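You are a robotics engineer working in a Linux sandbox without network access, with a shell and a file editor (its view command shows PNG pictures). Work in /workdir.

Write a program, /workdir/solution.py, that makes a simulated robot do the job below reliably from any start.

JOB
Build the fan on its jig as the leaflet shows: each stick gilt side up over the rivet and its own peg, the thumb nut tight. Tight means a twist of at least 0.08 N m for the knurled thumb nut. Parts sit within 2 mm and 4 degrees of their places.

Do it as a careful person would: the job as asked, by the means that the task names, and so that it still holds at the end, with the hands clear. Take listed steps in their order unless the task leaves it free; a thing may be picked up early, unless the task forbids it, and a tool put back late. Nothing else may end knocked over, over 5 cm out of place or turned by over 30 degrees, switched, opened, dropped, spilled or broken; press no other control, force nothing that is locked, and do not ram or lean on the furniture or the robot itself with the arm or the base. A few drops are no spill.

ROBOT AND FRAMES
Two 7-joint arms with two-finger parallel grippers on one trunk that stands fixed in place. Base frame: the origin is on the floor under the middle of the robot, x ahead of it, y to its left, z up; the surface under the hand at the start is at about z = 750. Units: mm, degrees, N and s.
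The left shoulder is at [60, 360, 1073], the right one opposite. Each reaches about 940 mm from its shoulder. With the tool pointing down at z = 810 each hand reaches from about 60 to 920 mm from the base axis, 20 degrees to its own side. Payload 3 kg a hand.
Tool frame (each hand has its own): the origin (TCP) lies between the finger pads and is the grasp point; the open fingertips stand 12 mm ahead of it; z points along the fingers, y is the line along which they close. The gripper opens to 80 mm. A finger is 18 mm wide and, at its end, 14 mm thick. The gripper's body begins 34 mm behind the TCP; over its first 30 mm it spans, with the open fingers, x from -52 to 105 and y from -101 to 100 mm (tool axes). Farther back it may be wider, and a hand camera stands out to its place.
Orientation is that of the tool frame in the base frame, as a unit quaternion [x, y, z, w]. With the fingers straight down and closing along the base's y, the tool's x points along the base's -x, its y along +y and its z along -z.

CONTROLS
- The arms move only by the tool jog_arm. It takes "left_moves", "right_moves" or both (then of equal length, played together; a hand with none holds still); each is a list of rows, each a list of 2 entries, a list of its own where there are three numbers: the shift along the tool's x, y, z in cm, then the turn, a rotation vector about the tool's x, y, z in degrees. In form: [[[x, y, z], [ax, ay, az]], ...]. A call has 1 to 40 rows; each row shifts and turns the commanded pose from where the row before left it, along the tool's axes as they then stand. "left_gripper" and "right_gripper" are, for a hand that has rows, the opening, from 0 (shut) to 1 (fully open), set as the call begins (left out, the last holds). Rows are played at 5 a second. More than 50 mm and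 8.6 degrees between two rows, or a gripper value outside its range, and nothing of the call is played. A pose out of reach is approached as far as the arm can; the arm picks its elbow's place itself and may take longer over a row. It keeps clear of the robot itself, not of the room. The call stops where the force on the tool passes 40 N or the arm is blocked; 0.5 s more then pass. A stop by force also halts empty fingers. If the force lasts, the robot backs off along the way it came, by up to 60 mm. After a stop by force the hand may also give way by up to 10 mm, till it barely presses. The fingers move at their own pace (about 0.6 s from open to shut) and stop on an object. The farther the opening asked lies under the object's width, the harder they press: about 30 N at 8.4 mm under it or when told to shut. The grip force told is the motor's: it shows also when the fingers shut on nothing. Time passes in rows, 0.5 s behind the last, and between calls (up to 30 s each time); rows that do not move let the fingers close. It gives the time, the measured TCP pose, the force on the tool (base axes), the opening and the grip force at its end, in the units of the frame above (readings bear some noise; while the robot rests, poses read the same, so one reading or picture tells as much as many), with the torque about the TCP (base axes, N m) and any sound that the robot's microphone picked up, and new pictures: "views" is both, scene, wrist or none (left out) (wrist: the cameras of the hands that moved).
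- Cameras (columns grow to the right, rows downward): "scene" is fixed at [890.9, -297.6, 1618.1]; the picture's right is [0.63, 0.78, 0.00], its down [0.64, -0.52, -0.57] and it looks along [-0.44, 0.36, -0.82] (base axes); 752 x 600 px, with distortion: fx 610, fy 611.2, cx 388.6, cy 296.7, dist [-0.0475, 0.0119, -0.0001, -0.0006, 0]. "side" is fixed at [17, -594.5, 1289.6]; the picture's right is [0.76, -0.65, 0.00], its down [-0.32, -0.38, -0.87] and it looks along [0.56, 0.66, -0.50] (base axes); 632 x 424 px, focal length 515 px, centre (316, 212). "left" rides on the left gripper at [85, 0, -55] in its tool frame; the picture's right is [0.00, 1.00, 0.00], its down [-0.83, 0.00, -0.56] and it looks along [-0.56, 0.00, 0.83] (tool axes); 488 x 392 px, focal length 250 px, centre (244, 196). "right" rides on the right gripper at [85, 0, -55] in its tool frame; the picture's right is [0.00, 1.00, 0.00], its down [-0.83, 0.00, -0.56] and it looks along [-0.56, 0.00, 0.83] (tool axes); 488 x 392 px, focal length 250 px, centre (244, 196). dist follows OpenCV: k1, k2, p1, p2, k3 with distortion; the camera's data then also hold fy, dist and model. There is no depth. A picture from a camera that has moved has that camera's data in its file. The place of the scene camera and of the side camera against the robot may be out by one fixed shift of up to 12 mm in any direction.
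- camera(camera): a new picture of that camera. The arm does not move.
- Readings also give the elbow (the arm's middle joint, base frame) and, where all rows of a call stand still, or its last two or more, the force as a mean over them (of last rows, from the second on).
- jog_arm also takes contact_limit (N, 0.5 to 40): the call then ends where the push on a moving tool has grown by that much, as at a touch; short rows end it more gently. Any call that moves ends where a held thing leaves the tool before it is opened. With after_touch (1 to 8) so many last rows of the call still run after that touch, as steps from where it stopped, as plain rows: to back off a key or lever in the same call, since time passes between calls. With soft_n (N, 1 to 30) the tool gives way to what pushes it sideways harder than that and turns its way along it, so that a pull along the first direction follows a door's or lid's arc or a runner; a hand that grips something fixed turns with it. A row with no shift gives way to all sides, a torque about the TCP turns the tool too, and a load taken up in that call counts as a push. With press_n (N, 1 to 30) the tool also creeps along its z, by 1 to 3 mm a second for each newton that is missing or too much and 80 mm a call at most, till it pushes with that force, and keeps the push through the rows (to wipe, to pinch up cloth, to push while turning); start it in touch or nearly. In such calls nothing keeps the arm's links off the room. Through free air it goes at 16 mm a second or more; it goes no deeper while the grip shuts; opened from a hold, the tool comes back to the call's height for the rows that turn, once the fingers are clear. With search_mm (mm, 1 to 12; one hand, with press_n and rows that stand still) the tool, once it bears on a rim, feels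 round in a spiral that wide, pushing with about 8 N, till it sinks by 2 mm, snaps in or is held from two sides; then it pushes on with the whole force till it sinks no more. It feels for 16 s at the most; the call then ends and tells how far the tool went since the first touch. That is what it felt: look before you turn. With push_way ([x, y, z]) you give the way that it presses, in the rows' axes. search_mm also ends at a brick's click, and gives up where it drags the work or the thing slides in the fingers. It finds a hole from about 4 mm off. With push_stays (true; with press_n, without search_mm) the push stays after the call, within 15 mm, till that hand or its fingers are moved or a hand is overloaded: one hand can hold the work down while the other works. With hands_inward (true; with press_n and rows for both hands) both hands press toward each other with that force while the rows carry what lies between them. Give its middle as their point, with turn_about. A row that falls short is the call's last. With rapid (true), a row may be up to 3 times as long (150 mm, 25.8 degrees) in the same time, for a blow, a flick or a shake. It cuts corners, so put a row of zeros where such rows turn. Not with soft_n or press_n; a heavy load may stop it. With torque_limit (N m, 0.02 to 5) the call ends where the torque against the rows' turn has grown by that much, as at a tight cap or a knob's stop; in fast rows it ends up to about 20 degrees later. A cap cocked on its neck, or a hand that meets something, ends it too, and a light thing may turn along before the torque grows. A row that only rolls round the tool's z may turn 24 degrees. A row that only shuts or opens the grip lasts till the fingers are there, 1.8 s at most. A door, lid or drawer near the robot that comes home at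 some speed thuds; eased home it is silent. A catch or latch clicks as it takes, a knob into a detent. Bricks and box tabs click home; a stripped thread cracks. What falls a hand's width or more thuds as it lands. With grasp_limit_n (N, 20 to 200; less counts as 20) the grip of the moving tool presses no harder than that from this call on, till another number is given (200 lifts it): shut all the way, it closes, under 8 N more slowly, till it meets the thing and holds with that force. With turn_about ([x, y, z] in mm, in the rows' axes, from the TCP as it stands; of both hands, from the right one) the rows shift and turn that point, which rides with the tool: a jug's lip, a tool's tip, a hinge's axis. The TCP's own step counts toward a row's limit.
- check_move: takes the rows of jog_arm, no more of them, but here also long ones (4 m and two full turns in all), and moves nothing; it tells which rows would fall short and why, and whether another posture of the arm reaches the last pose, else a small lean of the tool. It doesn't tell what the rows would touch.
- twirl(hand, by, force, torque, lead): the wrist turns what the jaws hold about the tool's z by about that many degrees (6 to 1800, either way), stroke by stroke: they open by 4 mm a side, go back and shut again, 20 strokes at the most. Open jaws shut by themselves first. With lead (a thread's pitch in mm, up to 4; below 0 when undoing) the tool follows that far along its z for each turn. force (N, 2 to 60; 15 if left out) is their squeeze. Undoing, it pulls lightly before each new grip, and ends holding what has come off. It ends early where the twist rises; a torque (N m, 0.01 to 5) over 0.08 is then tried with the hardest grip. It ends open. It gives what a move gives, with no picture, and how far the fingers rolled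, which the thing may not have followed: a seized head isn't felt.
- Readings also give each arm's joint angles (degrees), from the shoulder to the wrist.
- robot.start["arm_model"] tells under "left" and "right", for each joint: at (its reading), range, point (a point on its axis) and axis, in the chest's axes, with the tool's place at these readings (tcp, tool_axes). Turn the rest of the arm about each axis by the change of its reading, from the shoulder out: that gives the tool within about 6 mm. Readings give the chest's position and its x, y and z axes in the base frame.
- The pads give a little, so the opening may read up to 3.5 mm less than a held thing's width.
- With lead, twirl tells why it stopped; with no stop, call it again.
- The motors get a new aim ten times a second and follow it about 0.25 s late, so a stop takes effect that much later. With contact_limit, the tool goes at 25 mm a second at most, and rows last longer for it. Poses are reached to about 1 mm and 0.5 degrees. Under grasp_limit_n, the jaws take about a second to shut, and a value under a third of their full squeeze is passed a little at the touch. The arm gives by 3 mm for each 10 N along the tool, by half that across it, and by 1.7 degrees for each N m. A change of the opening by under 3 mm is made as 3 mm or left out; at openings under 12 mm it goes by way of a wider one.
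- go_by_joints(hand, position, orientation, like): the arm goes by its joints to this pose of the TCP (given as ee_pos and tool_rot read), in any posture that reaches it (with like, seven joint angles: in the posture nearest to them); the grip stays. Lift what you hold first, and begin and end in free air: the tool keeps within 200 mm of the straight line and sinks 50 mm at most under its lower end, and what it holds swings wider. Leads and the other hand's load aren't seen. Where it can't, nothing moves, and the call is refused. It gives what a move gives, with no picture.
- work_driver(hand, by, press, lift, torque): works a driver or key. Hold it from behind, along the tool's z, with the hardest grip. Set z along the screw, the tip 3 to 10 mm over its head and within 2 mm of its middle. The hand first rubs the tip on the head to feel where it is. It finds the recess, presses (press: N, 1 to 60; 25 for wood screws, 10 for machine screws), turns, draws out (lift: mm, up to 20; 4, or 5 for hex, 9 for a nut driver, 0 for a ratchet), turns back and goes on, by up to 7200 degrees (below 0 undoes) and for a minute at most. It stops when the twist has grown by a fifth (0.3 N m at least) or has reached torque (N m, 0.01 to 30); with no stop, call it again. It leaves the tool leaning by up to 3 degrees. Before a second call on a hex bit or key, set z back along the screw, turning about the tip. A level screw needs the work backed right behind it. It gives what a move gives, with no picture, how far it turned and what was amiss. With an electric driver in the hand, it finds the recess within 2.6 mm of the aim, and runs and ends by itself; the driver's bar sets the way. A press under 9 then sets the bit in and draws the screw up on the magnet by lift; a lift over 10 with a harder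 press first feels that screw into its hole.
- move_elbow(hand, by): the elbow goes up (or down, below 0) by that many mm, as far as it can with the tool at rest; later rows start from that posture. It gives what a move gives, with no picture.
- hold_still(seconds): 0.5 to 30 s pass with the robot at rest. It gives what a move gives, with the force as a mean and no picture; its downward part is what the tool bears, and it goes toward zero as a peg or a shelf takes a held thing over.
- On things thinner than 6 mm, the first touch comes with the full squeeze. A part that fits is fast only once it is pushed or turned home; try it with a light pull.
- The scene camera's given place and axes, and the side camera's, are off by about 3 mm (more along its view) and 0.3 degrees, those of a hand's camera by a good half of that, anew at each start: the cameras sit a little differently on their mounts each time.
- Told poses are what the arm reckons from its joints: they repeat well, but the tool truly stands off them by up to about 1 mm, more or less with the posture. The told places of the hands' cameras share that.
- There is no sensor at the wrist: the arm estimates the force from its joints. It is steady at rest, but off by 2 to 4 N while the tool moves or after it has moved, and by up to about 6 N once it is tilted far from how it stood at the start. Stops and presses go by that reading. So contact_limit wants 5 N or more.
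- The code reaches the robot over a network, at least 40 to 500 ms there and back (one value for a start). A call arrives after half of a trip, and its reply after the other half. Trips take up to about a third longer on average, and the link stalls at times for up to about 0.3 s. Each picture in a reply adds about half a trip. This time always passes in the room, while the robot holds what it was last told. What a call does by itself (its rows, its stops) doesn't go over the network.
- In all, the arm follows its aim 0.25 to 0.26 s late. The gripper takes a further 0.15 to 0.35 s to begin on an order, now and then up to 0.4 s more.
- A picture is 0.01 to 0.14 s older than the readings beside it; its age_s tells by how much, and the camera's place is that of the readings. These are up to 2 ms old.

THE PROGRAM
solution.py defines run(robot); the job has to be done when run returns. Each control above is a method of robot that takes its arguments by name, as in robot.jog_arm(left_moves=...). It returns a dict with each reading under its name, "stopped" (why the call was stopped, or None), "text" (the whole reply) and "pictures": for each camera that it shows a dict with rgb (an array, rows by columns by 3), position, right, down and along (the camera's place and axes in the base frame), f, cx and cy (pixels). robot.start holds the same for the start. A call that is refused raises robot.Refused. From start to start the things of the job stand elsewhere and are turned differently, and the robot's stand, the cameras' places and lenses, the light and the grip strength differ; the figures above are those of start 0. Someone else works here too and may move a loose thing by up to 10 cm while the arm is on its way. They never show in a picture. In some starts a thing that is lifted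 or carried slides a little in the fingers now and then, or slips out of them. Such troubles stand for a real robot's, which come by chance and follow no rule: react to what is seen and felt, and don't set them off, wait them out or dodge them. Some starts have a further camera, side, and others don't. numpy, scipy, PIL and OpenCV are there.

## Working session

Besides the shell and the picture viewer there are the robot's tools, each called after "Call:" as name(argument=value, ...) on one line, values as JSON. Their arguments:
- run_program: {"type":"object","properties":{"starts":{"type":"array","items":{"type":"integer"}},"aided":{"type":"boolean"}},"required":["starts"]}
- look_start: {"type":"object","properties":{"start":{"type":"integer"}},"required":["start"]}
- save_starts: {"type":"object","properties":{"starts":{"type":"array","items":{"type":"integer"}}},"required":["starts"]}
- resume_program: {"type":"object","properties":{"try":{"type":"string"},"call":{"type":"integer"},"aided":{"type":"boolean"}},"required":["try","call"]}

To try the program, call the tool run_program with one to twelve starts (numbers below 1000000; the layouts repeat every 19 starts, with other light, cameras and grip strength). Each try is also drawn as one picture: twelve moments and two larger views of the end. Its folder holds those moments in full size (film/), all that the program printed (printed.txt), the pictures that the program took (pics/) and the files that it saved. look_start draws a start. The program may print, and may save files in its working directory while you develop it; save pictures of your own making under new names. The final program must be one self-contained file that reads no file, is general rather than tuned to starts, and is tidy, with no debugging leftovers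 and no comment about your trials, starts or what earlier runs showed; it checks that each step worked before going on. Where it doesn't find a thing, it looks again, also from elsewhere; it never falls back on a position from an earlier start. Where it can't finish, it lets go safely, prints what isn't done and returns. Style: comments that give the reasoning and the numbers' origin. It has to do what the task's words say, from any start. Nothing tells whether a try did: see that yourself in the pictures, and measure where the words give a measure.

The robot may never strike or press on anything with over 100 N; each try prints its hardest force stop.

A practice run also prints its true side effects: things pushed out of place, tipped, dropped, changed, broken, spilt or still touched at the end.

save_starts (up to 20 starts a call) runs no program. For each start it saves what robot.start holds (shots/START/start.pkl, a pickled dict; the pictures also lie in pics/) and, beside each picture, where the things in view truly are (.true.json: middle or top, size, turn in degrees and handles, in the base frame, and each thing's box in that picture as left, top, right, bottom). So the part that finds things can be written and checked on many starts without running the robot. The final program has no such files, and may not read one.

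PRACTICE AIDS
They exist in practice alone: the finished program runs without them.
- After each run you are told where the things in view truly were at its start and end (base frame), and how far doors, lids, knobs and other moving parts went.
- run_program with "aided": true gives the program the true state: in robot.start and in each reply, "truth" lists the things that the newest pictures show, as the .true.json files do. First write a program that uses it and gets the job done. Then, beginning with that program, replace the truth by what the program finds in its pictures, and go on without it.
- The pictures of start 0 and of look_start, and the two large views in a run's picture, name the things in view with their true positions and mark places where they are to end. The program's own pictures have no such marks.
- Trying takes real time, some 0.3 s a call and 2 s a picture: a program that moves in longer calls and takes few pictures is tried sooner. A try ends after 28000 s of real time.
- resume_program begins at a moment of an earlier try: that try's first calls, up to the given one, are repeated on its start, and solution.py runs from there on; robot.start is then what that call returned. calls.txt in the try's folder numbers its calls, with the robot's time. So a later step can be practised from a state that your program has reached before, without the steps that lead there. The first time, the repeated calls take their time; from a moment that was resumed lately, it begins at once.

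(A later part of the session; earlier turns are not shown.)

```bash
cd /workdir; cat src/00_head.py src/10_geometry.py src/20_view.py
```

```text
import collections
import contextlib
import copy
import itertools
import math
import re

import cv2
import numpy as np
from scipy.optimize import least_squares
from scipy.spatial.transform import Rotation

# ----------------------------------------------------------------------------------------------
# Poses
# ----------------------------------------------------------------------------------------------

UP = np.array([0.0, 0.0, 1.0])
DOWN = np.diag([-1.0, 1.0, -1.0])  # fingers down, the hand's camera looking towards +x


def turn(x=0.0, y=0.0, z=0.0):
    """Rotation matrix of a rotation vector in degrees."""
    return Rotation.from_rotvec([x, y, z], degrees=True).as_matrix()


def rotation_vector(rot):
    return Rotation.from_matrix(rot).as_rotvec(degrees=True)


def wrap(angle, period=360.0):
    return (angle + period / 2) % period - period / 2


def unit(vector):
    return vector / np.maximum(np.linalg.norm(vector, axis=-1, keepdims=True), 1e-9)


def bearing(vector):
    return math.degrees(math.atan2(vector[1], vector[0]))


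def angle_between(a, b):
    return math.degrees(math.acos(np.clip(unit(a) @ unit(b), -1, 1)))


class Pose:
    """Place and orientation of one frame in another."""

    def __init__(self, pos=(0, 0, 0), rot=None):
        self.pos = np.array(pos, float)
        self.rot = np.eye(3) if rot is None else np.array(rot, float)

    def __matmul__(self, inner):
        return Pose(self.apply(inner.pos), self.rot @ inner.rot)

    def apply(self, points):
        return np.asarray(points, float) @ self.rot.T + self.pos

    def inverse(self):
        return Pose(-self.pos @ self.rot, self.rot.T)

    def shifted(self, by):
        return Pose(self.pos + by, self.rot)

    def raised(self, by):
        return self.shifted(by * UP)

    def gap(self, other):
        """Distance (mm) and angle (degrees) to another pose."""
        return (np.linalg.norm(self.pos - other.pos),
                np.linalg.norm(rotation_vector(self.rot.T @ other.rot)))

    def near(self, others, mm, degrees):
        return any(np.linalg.norm(self.pos - other.pos) < mm and self.gap(other)[1] < degrees for other in others)

    @property
    def yaw(self):
        return bearing(self.rot[:, 0])

    @property
    def tilt(self):
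        return angle_between(self.rot[:, 2], UP)


def level(pos, yaw=0.0):
    return Pose(pos, turn(z=yaw))


def facing(heading, lean=0.0):
    """Tool orientation whose camera looks along `heading`; a lean above 0 lowers the camera."""
    return turn(z=heading) @ turn(y=-lean) @ DOWN


def heading_and_swing(rot):
    """Splits a tool orientation into its heading and the tilt (a rotation vector) that is left."""
    quat = Rotation.from_matrix(rot @ DOWN).as_quat()
    heading = wrap(2 * math.degrees(math.atan2(quat[2], quat[3])))
    return heading, rotation_vector(turn(z=-heading) @ rot @ DOWN)


# ----------------------------------------------------------------------------------------------
# Pictures of the hand cameras, and fitting a known outline to the edges in them
# ----------------------------------------------------------------------------------------------

CAMERA_PLACE = np.array([85.0, 0.0, -55.0])  # nominal, tool frame
CAMERA_LEAN = 34.24                          # its view against the fingers, degrees
CAMERA_AXES = turn(y=-CAMERA_LEAN) @ turn(z=90)


class View:
    """A picture with the camera's place, which is reckoned from the tool's place and the mount."""

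    def __init__(self, picture, tool_pos, mount, opening):
        self.rgb = np.asarray(picture["rgb"], np.float32)
        self.focal = picture["f"]
        self.centre = np.array([picture["cx"], picture["cy"]], float)
        axes = np.column_stack([picture["right"], picture["down"], picture["along"]])
        axes = Rotation.from_matrix(axes).as_matrix()
        # The camera's axes come with one more digit than the tool's quaternion.
        self.tool = Pose(tool_pos, axes @ CAMERA_AXES.T)
        self.camera = Pose(self.tool.apply(mount), axes)
        self.opening = opening
        self.free = self._free_pixels()
        # Log ratios of red and of blue to green. Most of any picture is grey, so taking off the
        # median takes off the camera's colour cast.
        light = np.log(cv2.GaussianBlur(self.rgb, (0, 0), 0.8) + 8)
        tint = light[..., ::2] - light[..., 1:2]
        self.tint = tint - np.median(tint[self.free > 0], axis=0)

    def _free_pixels(self):
        """Mask of what the fingers leave to be seen: each is a pad and a slanting shank."""
        free = np.zeros(self.rgb.shape[:2], np.uint8)
        free[3:-3, 3:-3] = 1
        for side in (1, -1):
            for ends in (((10, -2, 14), (-7, -2, 14)), ((-5, 7, 15), (-34, 12, 34))):
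                corners = [(x, side * (self.opening / 2 + y), z)
                           for z, *across in ends for y in across for x in (-9, 10)]
                hull = cv2.convexHull(np.rint(self.project(self.tool.apply(corners))).astype(np.int32))
                cv2.fillConvexPoly(free, hull, 0)
        return free

    def project(self, points):
        local = (np.asarray(points, float) - self.camera.pos) @ self.camera.rot
        return self.centre + self.focal * local[..., :2] / np.maximum(local[..., 2:], 1.0)

    def on_plane(self, pixel, z):
        """The point at height z that is seen at this pixel."""
        ray = self.camera.rot @ np.append((np.asarray(pixel) - self.centre) / self.focal, 1.0)
        return self.camera.pos + ray * (z - self.camera.pos[2]) / ray[2]

    def shows(self, pixels):
        return sample(self.free, pixels, cv2.INTER_NEAREST) > 0


def sample(image, pixels, interpolation=cv2.INTER_LINEAR):
    """Values of an image at an array of (column, row) places; zero outside."""
    pixels = np.asarray(pixels, np.float32)
    if not pixels.size:
        return np.zeros(pixels.shape[:-1] + image.shape[2:])
    values = cv2.remap(image, pixels.reshape(-1, *pixels.shape[-2:]), None, interpolation)
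    return values.reshape(pixels.shape[:-1] + image.shape[2:])


# An outline is an array with one row for each edge point: its place, the direction of the edge,
# the direction in which the background lies, and how the picture's red changes that way
# (+1 rises, -1 falls, 0: any change of colour will do).

def edge_points(places, along, outward, change):
    places = np.asarray(places, float)
    return np.column_stack([places, np.broadcast_to(along, places.shape),
                            np.broadcast_to(outward, places.shape), np.full(len(places), change)])


def line_edge(a, b, step, change=0, trim=1.0, outward=None):
    """Straight edge; unless told otherwise the background is on its right, seen from above."""
    a, b = np.asarray(a, float), np.asarray(b, float)
    length, along = np.linalg.norm(b - a), unit(b - a)
    count = max(1, round((length - 2 * trim) / step))
    offsets = trim + (np.arange(count) + 0.5) / count * (length - 2 * trim)
    outward = np.cross(along, UP) if outward is None else outward
    return edge_points(a + offsets[:, None] * along, along, outward, change)


def polygon_edge(corners, z, step, change=0, trim=1.0):
    return np.vstack([line_edge((*a, z), (*b, z), step, change, trim)
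                      for a, b in zip(corners, np.roll(corners, -1, axis=0))])


def arc_edge(centre, radius, count, change=0, start=0.0, end=360.0):
    """Level arc; a radius below 0 makes it the rim of a hole."""
    angles = np.radians(start + (np.arange(count) + 0.5) / count * (end - start))
    radial = np.column_stack([np.cos(angles), np.sin(angles), np.zeros(count)])
    return edge_points(np.asarray(centre) + abs(radius) * radial, np.cross(UP, radial),
                       np.sign(radius) * radial, change)


def square(half):
    return np.array([(-half, -half), (half, -half), (half, half), (-half, half)])


def placed(edges, pose):
    return np.column_stack([pose.apply(edges[:, :3]), edges[:, 3:6] @ pose.rot.T,
                            edges[:, 6:9] @ pose.rot.T, edges[:, 9]])


def faces_eye(edges, eye):
    return np.sum((eye - edges[:, :3]) * edges[:, 6:9], axis=1) > 0


def slab_silhouette(edges, eye, thickness):
    """Where a slab's side is in view, its lower edge is what stands out against the background."""
    edges = edges.copy()
    edges[faces_eye(edges, eye), 2] -= thickness
    return edges


def lathe(profile, sides=24):
    """Corners of a turned body with this (radius, height) profile."""
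    angles = np.radians(np.arange(sides) * 360 / sides)
    return np.array([(r * math.cos(a), r * math.sin(a), z) for r, z in profile for a in angles])


def silhouette(bodies, eye, step=1.0, creases=()):
    """Outline of convex bodies (arrays of corners) that are joined into one thing.

    `creases` are further edges of the first body, kept where no other body stands before them.
    """
    sight = unit(np.vstack(bodies).mean(axis=0) - eye)
    across = unit(np.cross(sight, np.eye(3)[np.argmin(np.abs(sight))]))
    axes = np.column_stack([across, np.cross(sight, across), sight])

    def flat(points):
        local = (points - eye) @ axes
        return (100 * local[:, :2] / local[:, 2:]).astype(np.float32)

    rings = [body[cv2.convexHull(flat(body), returnPoints=False)[:, 0]] for body in bodies]
    parts = []
    for ring in rings:
        legs = np.roll(ring, -1, axis=0) - ring
        lengths = np.linalg.norm(np.cross(legs, sight), axis=1)  # as they are seen
        starts = np.cumsum(lengths) - lengths
        run = np.arange(step / 2, lengths.sum(), step)
        leg = np.searchsorted(starts, run) - 1
        along = unit(legs[leg])
        places = ring[leg] + legs[leg] * ((run - starts[leg]) / lengths[leg])[:, None]
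        edges = edge_points(places, along, unit(np.cross(along, places - eye)), 0)
        if ring is rings[0]:
            edges = np.vstack([edges, *creases])
        for other in rings:
            if other is not ring:
                hull = flat(other)
                edges = edges[[cv2.pointPolygonTest(hull, tuple(map(float, point)), True) < -0.3
                               for point in flat(edges[:, :3])]]
        parts.append(edges)
    return np.vstack(parts)


def in_picture(edges, pose, view):
    """Pixels of the edge points and the unit normals there, pointing to the background."""
    pixels = view.project(pose.apply(edges[:, :3]))
    along, outward = (view.project(pose.apply(edges[:, :3] + 0.05 * edges[:, k:k + 3])) - pixels
                      for k in (3, 6))
    normals = unit(along)[:, ::-1] * [1, -1]
    return pixels, normals * np.where(np.sum(normals * outward, axis=1) < 0, -1, 1)[:, None]


def find_edges(image, pixels, normals, change, reach):
    """Looks along each normal for the clearest step near by.

    Gives its offset in pixels (NaN for none) and its contrast, above 0 where the outside is brighter.
    """
    offsets = np.arange(-reach - 1.5, reach + 1.6, 0.5)
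    line = pixels[:, None] + offsets[None, :, None] * normals[:, None]
    sideways = (normals[:, ::-1] * [1, -1])[:, None]
    profile = sum(sample(image, line + k * sideways, cv2.INTER_CUBIC) for k in (-1, 0, 1)) / 3
    slope = (profile[:, 4:] + profile[:, 3:-1] - profile[:, 1:-3] - profile[:, :-4]) / 3
    offsets = offsets[2:-2]
    strength = np.where(change[:, None] == 0, np.linalg.norm(slope, axis=2),
                        change[:, None] * slope[..., 0])
    before, here, after = strength[:, :-2], strength[:, 1:-1], strength[:, 2:]
    peaks = (here >= before) & (here > after) & (here > 3.0)  # the grain gives slopes of up to 2
    # The root keeps a bright edge next door from outbidding a faint one in the right place.
    merit = peaks * np.sqrt(np.abs(here)) * np.exp(-0.5 * (offsets[1:-1] / reach) ** 2)
    rows, best = np.arange(len(pixels)), np.argmax(merit, axis=1)
    a, b, c = before[rows, best], here[rows, best], after[rows, best]
    fine = offsets[1:-1][best] + 0.25 * (a - c) / np.minimum(a - 2 * b + c, -1e-6)
    inside, outside = (profile[rows, best + k].mean(axis=1) + 10 for k in (0, 6))
    return np.where(peaks[rows, best], fine, np.nan), (outside - inside) / (outside + inside)


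def fit_outline(outline, guess, views, spread, reaches=(8, 5, 3, 2, 1.5), start=None):
    """Moves a thing's pose till its outline lies on the edges in the views.

    `outline(eye)` gives the edges seen from a place in the thing's frame. `spread` says how far the
    guess may be off along and about each of the thing's axes (mm, degrees), so that whatever the
    pictures leave open stays as guessed. Returns the pose and the share of its edge points that
    have an edge within a pixel.
    """
    def posed(x):
        return guess @ Pose(x[:3], turn(*x[3:6]))

    def misses(x):
        # x[6] is the swelling of bright shapes that blur brings, in pixels.
        pose = posed(x)
        return np.concatenate([np.sum((view.project(pose.apply(edges[:, :3])) - found) * normals, axis=1)
                               - x[6] * contrast for view, edges, found, normals, contrast in matches])

    def cost(x):
        scaled = misses(x) / scale
        return np.append(np.sign(scaled) * np.sqrt(np.log1p(scaled ** 2)), x / np.append(spread, 0.5))

    x = np.zeros(7)
    if start is not None:
        offset = guess.inverse() @ start
        x[:6] = np.append(offset.pos, rotation_vector(offset.rot))
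    for reach in reaches:
        pose, matches, expected = posed(x), [], 0
        for view in views:
            edges = outline(pose.inverse().apply(view.camera.pos))
            pixels, normals = in_picture(edges, pose, view)
            shown = view.shows(pixels + 2 * normals) & view.shows(pixels - 2 * normals)
            offsets, contrast = find_edges(view.rgb, pixels, normals, edges[:, 9], reach)
            good = shown & np.isfinite(offsets)
            found = pixels + offsets[:, None] * normals
            matches.append((view, edges[good], found[good], normals[good], contrast[good]))
            expected += shown.sum()
        if sum(len(match[1]) for match in matches) < 12:
            return pose, 0.0
        scale = max(0.5, reach / 3)
        x = least_squares(cost, x, x_scale=np.append(np.minimum(spread, 1.0), 0.2), max_nfev=12).x
    return posed(x), np.sum(np.abs(misses(x)) < 1.0) / expected


def pad_outline(opening):
    """Edges of the two black pads in the tool frame: their ends, and where they meet the finger.

    Measured in pictures from cameras that had been calibrated against the jig.
    """
    parts = []
    for side in (1, -1):
        def at(x, y, z):
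            return x, side * (opening / 2 + y), z
        parts.append(line_edge(at(9, 9.2, 8), at(9, 9.3, -4), 0.7, 1, 0, (0, side, 0)))
        parts.append(line_edge(at(9, 7.5, 9.2), at(9, 0, 9.05), 0.7, 1, 0, (0, 0, 1)))
        parts.append(line_edge(at(7, 8.15, -5.7), at(-6, 8.15, -5.7), 1.5, 1, 0, (0, side, 0)))
    return np.vstack(parts)


def camera_mount(views):
    """Where the camera sits on the tool, from where it sees the pads; None if they don't show.

    The mount is some 2 mm off its nominal place, more than the sticks' holes allow.
    """
    best, best_share = None, 0.5
    for view in views:
        bare = copy.copy(view)
        bare.free = np.ones_like(view.free)
        edges = pad_outline(view.opening)
        pads, share = fit_outline(lambda eye: edges, view.tool, [bare], (2, 2, 2, 0.02, 0.02, 0.15),
                                  (12, 8, 5, 3, 2, 1.5))
        if share > best_share:
            best, best_share = view.tool.inverse().apply(view.camera.pos - pads.pos + view.tool.pos), share
    return best
```

```bash
cd /workdir; cat src/30_parts.py src/35_search.py
```

```text
# ----------------------------------------------------------------------------------------------
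# The kit. Sizes are in mm and were measured in close views of the hand cameras.
# ----------------------------------------------------------------------------------------------

# The leaflet's order, from the lowest peg to the highest.
ORDER = ("guard", "red", "orange", "yellow", "green", "teal", "blue", "purple", "guard")

# Tint (see View.tint) of each blade, and of the things that could be taken for one. The wood of the
# shanks passes for orange; a guard is brown all over.
TINTS = {"guard": (0.19, -0.09), "red": (0.72, 0.03), "orange": (0.42, -0.41), "yellow": (0.1, -0.9),
         "green": (-0.6, -0.5), "teal": (-0.85, 0.11), "blue": (-0.28, 0.6), "purple": (0.28, 0.72),
         "rail": (0.13, -0.24), "gilt": (0.01, -0.24)}
WOODS = ("orange", "guard")

# Board: origin in the middle of the felt, x away from the robot. Two pairs of rails bear the sticks.
TABLE_Z, BOARD_THICKNESS = 750.5, 9.0
BOARD_HALF, FRAME_WIDTH, RAIL_TOP = np.array([180.0, 410.0]), 8.0, 10.0
RAILS = [np.array([(-150, y - 5), (160, y - 5), (160, y + 5), (-150, y + 5)], float)
         for y in (-360, -235, 235, 360)]

# Stick: origin in the pivot hole on the upper face, x towards the blade.
STICK_THICKNESS = 2.0
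HOLE_RADIUS, NECK = 2.95, 55.0  # the blade begins at the neck
STICK_SIDE = np.array([(-12.0, 0.0), (-10.93, 4.02), (-8.0, 6.97), (-4.0, 8.05), (NECK, 7.07)]
                      + [(152 + 23 * math.sin(a), 23 * math.cos(a)) for a in np.radians(range(0, 91, 15))])
SLOT = np.array([(131.2, -2.45), (131.2, 2.45), (138.5, 2.45), (138.5, -2.45)])
DIAMONDS = ((70.45, 3.4, 2.75), (81.7, 4.65, 3.95), (95.0, 6.35, 5.35), (111.2, 8.25, 6.85))  # x, half sizes

# Jig: origin on the felt under the middle of the seat, x along the middle stick.
PLATE = np.array([(-25, -35), (75, -165), (140, -150), (185, -70),
                  (185, 70), (140, 150), (75, 165), (-25, 35)], float)
PLATE_TOP, SEAT_FLOOR, SEAT_TOP = 12.0, 14.0, 17.0
SEAT_INNER, SEAT_OUTER = 7.5, 11.5  # half sides
PEG_CIRCLE, PEG_RADIUS, PIN_HEIGHT = 135.0, 6.0, 7.0

# Rivet: origin under its head, z along the shank. Nut: origin under its collar, z towards the dome.
HEAD_HALF, HEAD_HEIGHT, SHANK_RADIUS, RIVET_LENGTH = 7.0, 4.0, 2.45, 32.0
NUT_RADIUS, NUT_HEIGHT = 10.5, 14.0


def stick_place(index):
    """Where a stick belongs on the jig: the pegs are 14 degrees apart and rise by 2.1 mm each."""
    return level((0, 0, 18.0 + 2.1 * index + STICK_THICKNESS), (4 - index) * 14.0)


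def peg_shoulder(index):
    return stick_place(index).apply((PEG_CIRCLE, 0, -STICK_THICKNESS))


def within_stick(points, margin=0.0):
    """Which points, given in a stick's frame, lie over or under it."""
    x = points[..., 0]
    return ((np.abs(points[..., 1]) < np.interp(x, *STICK_SIDE.T) + margin)
            & (x > STICK_SIDE[0, 0] - margin) & (x < STICK_SIDE[-1, 0] + margin))


def uncovered(edges, eye, sticks, margin=1.0):
    """The edge points that none of these sticks hides from the eye."""
    for stick in sticks:
        points, origin = stick.inverse().apply(edges[:, :3]), stick.inverse().apply(eye)
        cut = points + (origin - points) * (points[:, 2:] / (points[:, 2:] - origin[2]))
        edges = edges[(points[:, 2] > -0.5) | ~within_stick(cut, margin)]
    return edges


STICK_CORNERS = np.vstack([STICK_SIDE * [1, -1], STICK_SIDE[-2:0:-1]])
STICK_RIMS = np.vstack([polygon_edge(STICK_CORNERS, 0, 2.5, trim=0.0), polygon_edge(SLOT, 0, 2.0),
                        arc_edge((0, 0, 0), -HOLE_RADIUS, 16)])
STICK_POINTS = np.array([(x, y, 0) for x in range(-4, 175, 8) for y in range(-21, 22, 6)  # clear of the gilt
                         if within_stick(np.array([x, y]), -0.5) and (abs(y) > 5 or not 64 < x < 120)], float)
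GILT_POINTS = np.array([(x + k * a, 0, 0) for x, a, _ in DIAMONDS for k in (-0.3, 0, 0.3)])
STICK_PIECES = (np.array([(-12, -8), (NECK, -8), (NECK, 8), (-12, 8)]),
                np.array([(NECK, -7), (152, -23), (175, -13), (175, 13), (152, 23), (NECK, 7)]))
STICK_BODIES = [np.column_stack([piece * (1.02, 1.2), np.zeros(len(piece))]) for piece in STICK_PIECES]
STICK_GILT = np.vstack([polygon_edge([(x - a, 0), (x, -b), (x + a, 0), (x, b)], 0, 1.5)
                        for x, a, b in DIAMONDS])


def stick_outline(eye):
    return np.vstack([slab_silhouette(STICK_RIMS, eye, STICK_THICKNESS), STICK_GILT])


def board_outline(eye):
    frame = polygon_edge(square(1.0)[::-1] * (BOARD_HALF - FRAME_WIDTH), 0, 20, trim=10)
    rim = polygon_edge(square(1.0) * BOARD_HALF, 0, 20, trim=10)
    rails = np.vstack([polygon_edge(rail, RAIL_TOP, 30) for rail in RAILS])
    return np.vstack([frame, slab_silhouette(rim, eye, BOARD_THICKNESS), rails])


JIG_TOPS = np.vstack([polygon_edge(square(SEAT_OUTER), SEAT_TOP, 1.5, -1),
                      polygon_edge(square(SEAT_INNER)[::-1], SEAT_TOP, 1.5, -1)]
                     + [arc_edge(peg_shoulder(index), PEG_RADIUS, 14, -1) for index in range(len(ORDER))])
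PLATE_RIM = polygon_edge(PLATE, PLATE_TOP, 6, 1, 3)


def jig_outline(eye, laid=(), held=()):
    """Seat, pegs, plate and the sticks laid on them, as far as other sticks leave them open to view.

    The sticks are given as poses in the jig's frame.
    """
    parts = [JIG_TOPS, slab_silhouette(PLATE_RIM, eye, PLATE_TOP)]
    parts += [placed(stick_outline(stick.inverse().apply(eye))[::2], stick) for stick in laid]
    return np.vstack([uncovered(edges, eye, [*laid[max(index - 1, 0):], *held])
                      for index, edges in enumerate(parts)])


RIVET_BODIES = (np.array([(x, y, z) for x, y in square(HEAD_HALF) for z in (0.0, HEAD_HEIGHT)]),
                lathe(((SHANK_RADIUS, HEAD_HEIGHT), (SHANK_RADIUS, 30.0), (1.6, RIVET_LENGTH))))
NUT_BODIES = (lathe(((7.0, 3.3), (10.7, 4.3), (10.7, 11.8), (9.6, 12.9), (5.0, NUT_HEIGHT))),
              lathe(((7.0, 0.0), (7.0, 3.3))))


def rivet_outline(eye):
    top = polygon_edge(square(HEAD_HALF - 0.1), HEAD_HEIGHT, 1.0)
    return silhouette(RIVET_BODIES, eye, creases=[top[faces_eye(top, eye) & (eye[2] > HEAD_HEIGHT)]])


def nut_outline(eye):
    edges = silhouette(NUT_BODIES, eye)
    if eye[2] > -0.3 * np.linalg.norm(eye):
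        return edges
    return np.vstack([edges, arc_edge((0, 0, 0), -2.5, 12), arc_edge((0, 0, 0), 7.0, 24)])


def shank_outline(eye, foot):
    """The part of the rivet's shank that stands above the height `foot`."""
    body = lathe(((SHANK_RADIUS, foot), (SHANK_RADIUS, 30.0), (1.5, RIVET_LENGTH)))
    edges = silhouette([body], eye, 0.5)
    return edges[edges[:, 2] > foot + 0.5]


# A small part: its convex bodies and outline, the point to hold it by when it isn't upright, the
# height of the TCP over its foot when it is, and the orientations that it can rest in.
Part = collections.namedtuple("Part", "name bodies outline middle grip_height rests")
RIVET = Part("rivet", RIVET_BODIES, rivet_outline, np.array([0, 0, 2.0]), 28.0,
             [turn(z=yaw) for yaw in range(0, 90, 15)]
             + [turn(z=yaw) @ turn(y=99) for yaw in range(0, 360, 10)])
NUT = Part("nut", NUT_BODIES, nut_outline, np.array([0, 0, 8.0]), 14.0,
           [np.eye(3), turn(y=180)] + [turn(z=yaw) @ turn(y=90) for yaw in range(0, 360, 15)])


# ----------------------------------------------------------------------------------------------
# Finding things whose place is not known
# ----------------------------------------------------------------------------------------------

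def edge_field(views, z, cell):
    """A map of the edges at height z, each cell from the view that is most nearly above it.

    A cell holds a complex number: its size says how clear the edge is (0 to 1), and its angle is
    twice the edge's, so that it doesn't matter which side is the brighter. Also gives the map's corner.
    """
    places = np.array([view.camera.pos for view in views])
    reach = 1.1 * (places[:, 2:] - z)
    low, high = (places[:, :2] - reach).min(axis=0), (places[:, :2] + reach).max(axis=0)
    x, y = np.meshgrid(np.arange(low[0], high[0], cell), np.arange(low[1], high[1], cell), indexing="ij")
    points = np.dstack([x, y, np.full_like(x, z)])
    field, nearest = np.zeros(x.shape, np.complex64), np.full(x.shape, np.inf)
    for view in views:
        pixels = view.project(points)
        blur = 0.5 * cell * view.focal / (view.camera.pos[2] - z)
        light = np.log(sample(cv2.GaussianBlur(view.rgb, (0, 0), blur), pixels) + 15)
        slope = cv2.Sobel(light, -1, 0, 1) / 8 + 1j * cv2.Sobel(light, -1, 1, 0) / 8
        edge = np.sum(slope ** 2, axis=2)
        shown = cv2.erode(view.shows(pixels).astype(np.uint8), np.ones((5, 5))) > 0
        distance = np.where(shown, np.hypot(x - view.camera.pos[0], y - view.camera.pos[1]), np.inf)
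        better = distance < nearest
        # Grain and the wood's figure change the light by under 4 % a cell.
        field[better] = (edge / (np.abs(edge) + 0.06 ** 2))[better]
        nearest[better] = distance[better]
    return field, low


def find_flat(views, edges, z, cell, count, yaws=(-180.0, 180.0)):
    """The level poses at which a flat shape best matches the edges at height z, best first."""
    field, corner = edge_field(views, z, cell)
    middle = edges[:, :2].mean(axis=0)
    points, directions = edges[:, :2] - middle, np.arctan2(edges[:, 7], edges[:, 6])
    radius = np.linalg.norm(points, axis=1).max()
    pad, (rows, columns), bins = math.ceil(radius / cell), field.shape, 16
    padded = np.pad(field, pad)
    agreement = [(padded * np.exp(-2j * math.pi * k / bins)).real.astype(np.float32) for k in range(bins)]
    best, best_yaw = np.zeros(field.shape, np.float32), np.zeros(field.shape, np.float32)
    for yaw in np.arange(*yaws, math.degrees(2 * cell / radius)):
        steps = pad + np.rint(points @ turn(z=yaw)[:2, :2].T / cell).astype(int)
        kinds = np.rint((directions + math.radians(yaw)) * bins / math.pi).astype(int) % bins
        score = np.zeros_like(best)
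        for (i, j), kind in zip(steps, kinds):
            score += agreement[kind][i:i + rows, j:j + columns]
        best_yaw[score > best] = yaw
        np.maximum(best, score, out=best)
    poses = []
    for _ in range(count):
        i, j = np.unravel_index(np.argmax(best), best.shape)
        place = (*(corner + cell * np.array([i, j])), z - np.median(edges[:, 2]))
        poses.append(level(place, best_yaw[i, j]) @ Pose((*-middle, 0)))
        cv2.circle(best, (int(j), int(i)), round(14 / cell), 0, -1)
    return poses


def showing(views, pose, outline, share=0.5):
    """The views that have at least this share of a thing's outline in them."""
    points = pose.apply(outline(1000 * UP)[:, :3])
    return [view for view in views if view.shows(view.project(points)).mean() >= share]


def find_board(views):
    """The board's long side faces the robot, give or take."""
    guess = find_flat(views, board_outline(1e5 * UP), TABLE_Z + BOARD_THICKNESS, 4.0, 1, (-30, 30))[0]
    board, share = fit_outline(board_outline, guess, views, (6, 6, 0.2, 0.02, 0.02, 2), (8, 5, 3, 2))
    return board if share > 0.45 else None


def find_jig(views, board, sticks=()):
    """The jig on the board, with these sticks (poses in its frame) on it."""
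    def outline(eye):
        return jig_outline(eye, sticks)

    plate = uncovered(np.vstack([polygon_edge(PLATE, PLATE_TOP, 12),
                                 polygon_edge(square(SEAT_OUTER - 1), PLATE_TOP, 7)]), 1e5 * UP, sticks)
    fits = [fit_outline(outline, guess, showing(views, guess, outline, 0.3), (4, 4, 1, 0.05, 0.05, 2))
            for guess in find_flat(views, plate, board.pos[2] + PLATE_TOP, 3.0, 3)]
    jig, share = max(fits, key=lambda fit: fit[1])
    return jig if share > 0.55 else None


def coloured(view, name):
    """Mask of the pixels that have this one of the TINTS. Gloss changes their strength more than their hue."""
    tint = np.log(view.tint[..., 0] + 1j * view.tint[..., 1] + 1e-6)
    misses = {other: np.hypot(tint.real - np.log(np.hypot(*value)),
                              2 * wrap(tint.imag - math.atan2(value[1], value[0]), 2 * math.pi))
              for other, value in TINTS.items()}
    return (misses[name] <= np.minimum(np.min(list(misses.values()), axis=0), 0.65)) & (view.free > 0)


def share_of(name, points, views):
    """The share of these points, as far as they are in view, that has one of the TINTS."""
    hits = [sample(coloured(view, name).astype(np.uint8), pixels, cv2.INTER_NEAREST)[view.shows(pixels)]
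            for view in views for pixels in [view.project(points)]]
    return np.mean(np.concatenate([*hits, [0]]))


def on_table(board, points):
    """Which points lie over the board or the strip of table around it."""
    return np.all(np.abs(board.inverse().apply(points)[..., :2]) < BOARD_HALF + (55, 40), axis=-1)


def match_shape(points, views, maps, board):
    """The poses, best first, at which a flat shape covers most of its colour and least else in all views.

    `maps` hold +1 for that colour, -1 for others and 0 for what can't be told. The search starts from
    random poses on the colour's pixels; the better half is kept and varied, ever more finely.
    """
    def rotations(states):
        return Rotation.from_euler("ZYX", states[:, 3:], degrees=True).as_matrix()

    def merits(states):
        rots, total = rotations(states), -np.abs(states[:, 4:]).sum(axis=1) / 2000
        places = states[:, None, :3] + (points - middle) @ rots.transpose(0, 2, 1)
        for view, image in zip(views, maps):
            sight = view.camera.pos - states[:, :3]
            depth = np.maximum(-sight @ view.camera.rot[:, 2], 50)
            size = np.abs(np.sum(rots[:, :, 2] * sight, axis=1)) * 330 ** 2 / depth ** 3  # 1 in a survey
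            total += size * sample(image, view.project(places)).mean(axis=1)
        possible = on_table(board, states[:, :3]) & (np.abs(states[:, 2] - board.pos[2] - 25) < 40)
        return np.where(possible, total, -np.inf)

    middle, chance = points.mean(axis=0), np.random.default_rng(0)
    seeds = [view.on_plane(pixel, board.pos[2] + chance.uniform(0, 45))
             for view, image in zip(views, maps) for pixel in np.argwhere(image > 0.8)[::8, ::-1]]
    seeds = [seed for seed in seeds if on_table(board, seed)]
    if not seeds:
        return []
    states = np.column_stack([chance.choice(seeds, 6000), chance.normal(0, (1000, 12, 30), (6000, 3))])
    for count, scale in zip((160, 80, 40, 20, 10, 6, 4, 3), 0.7 ** np.arange(8)):
        states = states[np.argsort(-merits(states))[:count]]
        varied = states + scale * chance.normal(0, (6, 6, 6, 12, 8, 20), (2400 // count, count, 6))
        varied[0] = states
        states = varied[merits(varied.reshape(-1, 6)).reshape(-1, count).argmax(axis=0), np.arange(count)]
    states = states[np.argsort(-merits(states))]
    states[:, 5] = wrap(states[:, 5], 180)  # the shape is the same on both faces
    return [Pose(state[:3], rot) @ Pose(-middle) for state, rot in zip(states, rotations(states))]


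def find_stick(colour, views, board, others, expected=None):
    """The pose of a stick of this colour, however it lies, or None.

    `others` are the colours and poses of sticks that are known, and that may lie on it.
    """
    pieces = [(tint, pose.apply(body)) for name, pose in others
              for tint, body in zip((name if name in WOODS else "orange", name), STICK_BODIES)]
    alike, cover = [body for tint, body in pieces if tint == colour], [body for _, body in pieces]
    maps = [cv2.blur(np.where(coloured(view, colour), 1.0 - covered(view, alike), covered(view, cover) - 1.0)
                     * view.free, (3, 3)) for view in views]
    points = STICK_POINTS[(STICK_POINTS[:, 0] > NECK) | (colour in WOODS)]
    guesses = match_shape(points, views, maps, board)
    seen = guesses and showing(views, guesses[0], stick_outline, 0.4)
    if not seen:
        return None
    # A stick mostly lies level, on the rails, which is more than one picture can tell.
    middle, rails = points.mean(axis=0), board.pos[2] + RAIL_TOP + STICK_THICKNESS
    if expected:
        guesses, flat = [expected, *guesses], level(expected.apply(middle), expected.yaw)
    else:
        flat = level(seen[0].on_plane(seen[0].project(guesses[0].apply(middle)), rails), guesses[0].yaw)
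    stick, share = fit_outline(stick_outline, flat @ Pose(-middle), seen, (4, 4, 2, 1, 0.3, 2))
    bonus = 0.03
    for guess in [stick, *guesses] if share < 0.97 else []:
        free = fit_outline(stick_outline, guess, seen, (4, 4, 6, 15, 5, 3))
        if free[1] > share + bonus:
            (stick, share), bonus = free, 0.0
    filled = share_of(colour, stick.apply(points), seen)
    log('  stick',colour,P(guesses[0]),'->',P(stick),round(share,2),round(filled,2),len(seen))
    return stick if share > 0.6 and filled > 0.35 else None


def find_sticks(views, board, laid):
    """Colour and pose of each loose stick that is to be seen; `laid` are those on the jig."""
    sticks = list(zip(ORDER, laid))
    for colour in sorted(ORDER[len(laid):], key=WOODS.__contains__):  # the vivid ones first
        stick = find_stick(colour, views, board, sticks)
        if stick:
            sticks.append((colour, stick))
    return sticks[len(laid):]


def covered(view, bodies):
    """Mask of what these convex bodies (arrays of corners) cover in a picture."""
    mask = np.zeros_like(view.free)
    for body in bodies:
        pixels = np.rint(8 * np.clip(view.project(body), -1e4, 1e4)).astype(np.int32)
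        cv2.fillPoly(mask, [cv2.convexHull(pixels)], 1, shift=3)
    return mask


def centroid(mask):
    moments = cv2.moments(mask)
    return np.array([moments["m10"], moments["m01"]]) / max(moments["m00"], 1)


def brass_mask(view):
    red, blue = view.tint[..., 0], view.tint[..., 1]
    # Brass gives about 0.4 here, the kit's wood 0.1 at most.
    return (-blue - red > 0.2) & (red > -0.1) & (view.free > 0)


def brass_share(view, bodies):
    """How much of what is to be seen of these bodies has the colour of brass."""
    shape = covered(view, bodies) & view.free
    return np.sum(shape & brass_mask(view)) / max(shape.sum(), 1)


def brass_patches(view, known):
    """Place and mask of each patch in a picture that has the colour of brass and a small part's size.

    `known` are bodies that are yellow too, and are left out.
    """
    mask = brass_mask(view) & (cv2.dilate(covered(view, known), np.ones((3, 3))) == 0)
    mask = cv2.morphologyEx(mask.astype(np.uint8), cv2.MORPH_CLOSE, np.ones((3, 3)))
    patches = []
    for contour in cv2.findContours(mask, cv2.RETR_EXTERNAL, cv2.CHAIN_APPROX_NONE)[0]:
        patch = cv2.drawContours(np.zeros_like(mask), [contour], -1, 1, -1)
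        place = view.on_plane(centroid(patch), TABLE_Z + 15)
        depth = (place - view.camera.pos) @ view.camera.rot[:, 2]
        if depth > 0 and 80 < patch.sum() * (depth / view.focal) ** 2 < 900:
            patches.append((place, patch))
    return patches


def shows_bore(view, nut):
    """Whether the nut's bore is to be seen: it has under a fifth of the collar's brightness."""
    bore, collar = (np.median(sample(view.rgb[..., 0].copy(), view.project(nut.apply(arc_edge((0, 0, 0), radius, 12)[:, :3]))))
                    for radius in (1.2, 4.7))
    return angle_between(nut.pos - view.camera.pos, nut.rot[:, 2]) < 70 and bore < 0.45 * collar


def resting_guesses(view, patch, ground):
    """Overlap with the patch, part and pose: the three best for each way that a small part can lie."""
    pixel = centroid(patch)
    floors = {round(ground(view.on_plane(pixel, TABLE_Z + height))) for height in (7, 16, 28, 40)}
    kinds = collections.defaultdict(list)
    for part, floor in itertools.product((RIVET, NUT), floors):
        for rot in part.rests:
            corners = np.vstack(part.bodies) @ rot.T
            middle = (corners.min(axis=0) + corners.max(axis=0)) / 2
            z = floor + middle[2] - corners[:, 2].min()
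            pose = Pose(view.on_plane(pixel, z) - middle, rot)
            shape = covered(view, [pose.apply(body) for body in part.bodies])
            pose = pose.shifted(view.on_plane(pixel, z) - view.on_plane(centroid(shape), z))
            shape = covered(view, [pose.apply(body) for body in part.bodies]) & view.free
            quarter = round(bearing(rot[:, 2]) / 90) % 4 if 30 < pose.tilt < 150 else round(pose.tilt) + 4
            kinds[part.name, floor, quarter].append((np.sum(shape & patch) / np.sum(shape | patch), part, pose))
    return [guess for kind in kinds.values() for guess in sorted(kind, key=lambda item: -item[0])[:3]]


def recognise(views, patch, ground):
    """Which small part a brass patch in the first view shows, and how it lies: (part, pose), or None.

    `ground(point)` is the height of what a thing lies on there. From one side the nut looks much the
    same however it lies, so a guess has to hold in the second view too, and without moving.
    """
    guesses = resting_guesses(views[0], patch, ground)
    best_overlap = max(guess[0] for guess in guesses)
    fits = []
    for overlap, part, guess in guesses:
        if overlap > best_overlap - 0.15:
            first, share = fit_resting(part, guess, views[0])
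            pose, other_share = fit_resting(part, first, views[1])
            moved = np.linalg.norm(pose.apply(part.middle) - first.apply(part.middle))
            score = overlap + share + other_share - moved / 30
            if part is NUT:
                score += 0.3 if shows_bore(views[0], first) or shows_bore(views[1], pose) else -0.3 * (pose.tilt > 150)
            fits.append((score, part, pose))
    score, part, pose = max(fits, key=lambda item: item[0])
    log('  recognise',len(fits),[(round(s,2),p.name,round(q.tilt),round(bearing(q.rot[:,2])),round(q.apply(p.middle)[2])) for s,p,q in sorted(fits,key=lambda i:-i[0])[:5]])
    return (part, pose) if score > 1.8 else None


def fit_resting(part, guess, view):
    """Fits a small part that lies on something: it is free to slide and turn, but hardly to tip."""
    upright = Pose(guess.apply(part.middle))
    inner = upright.inverse() @ guess
    pose, share = fit_outline(lambda eye: placed(part.outline(inner.inverse().apply(eye)), inner),
                              upright, [view], (3, 3, 0.4, 1, 1, 8), (5, 3, 2, 1.5))
    return pose @ inner, share
```

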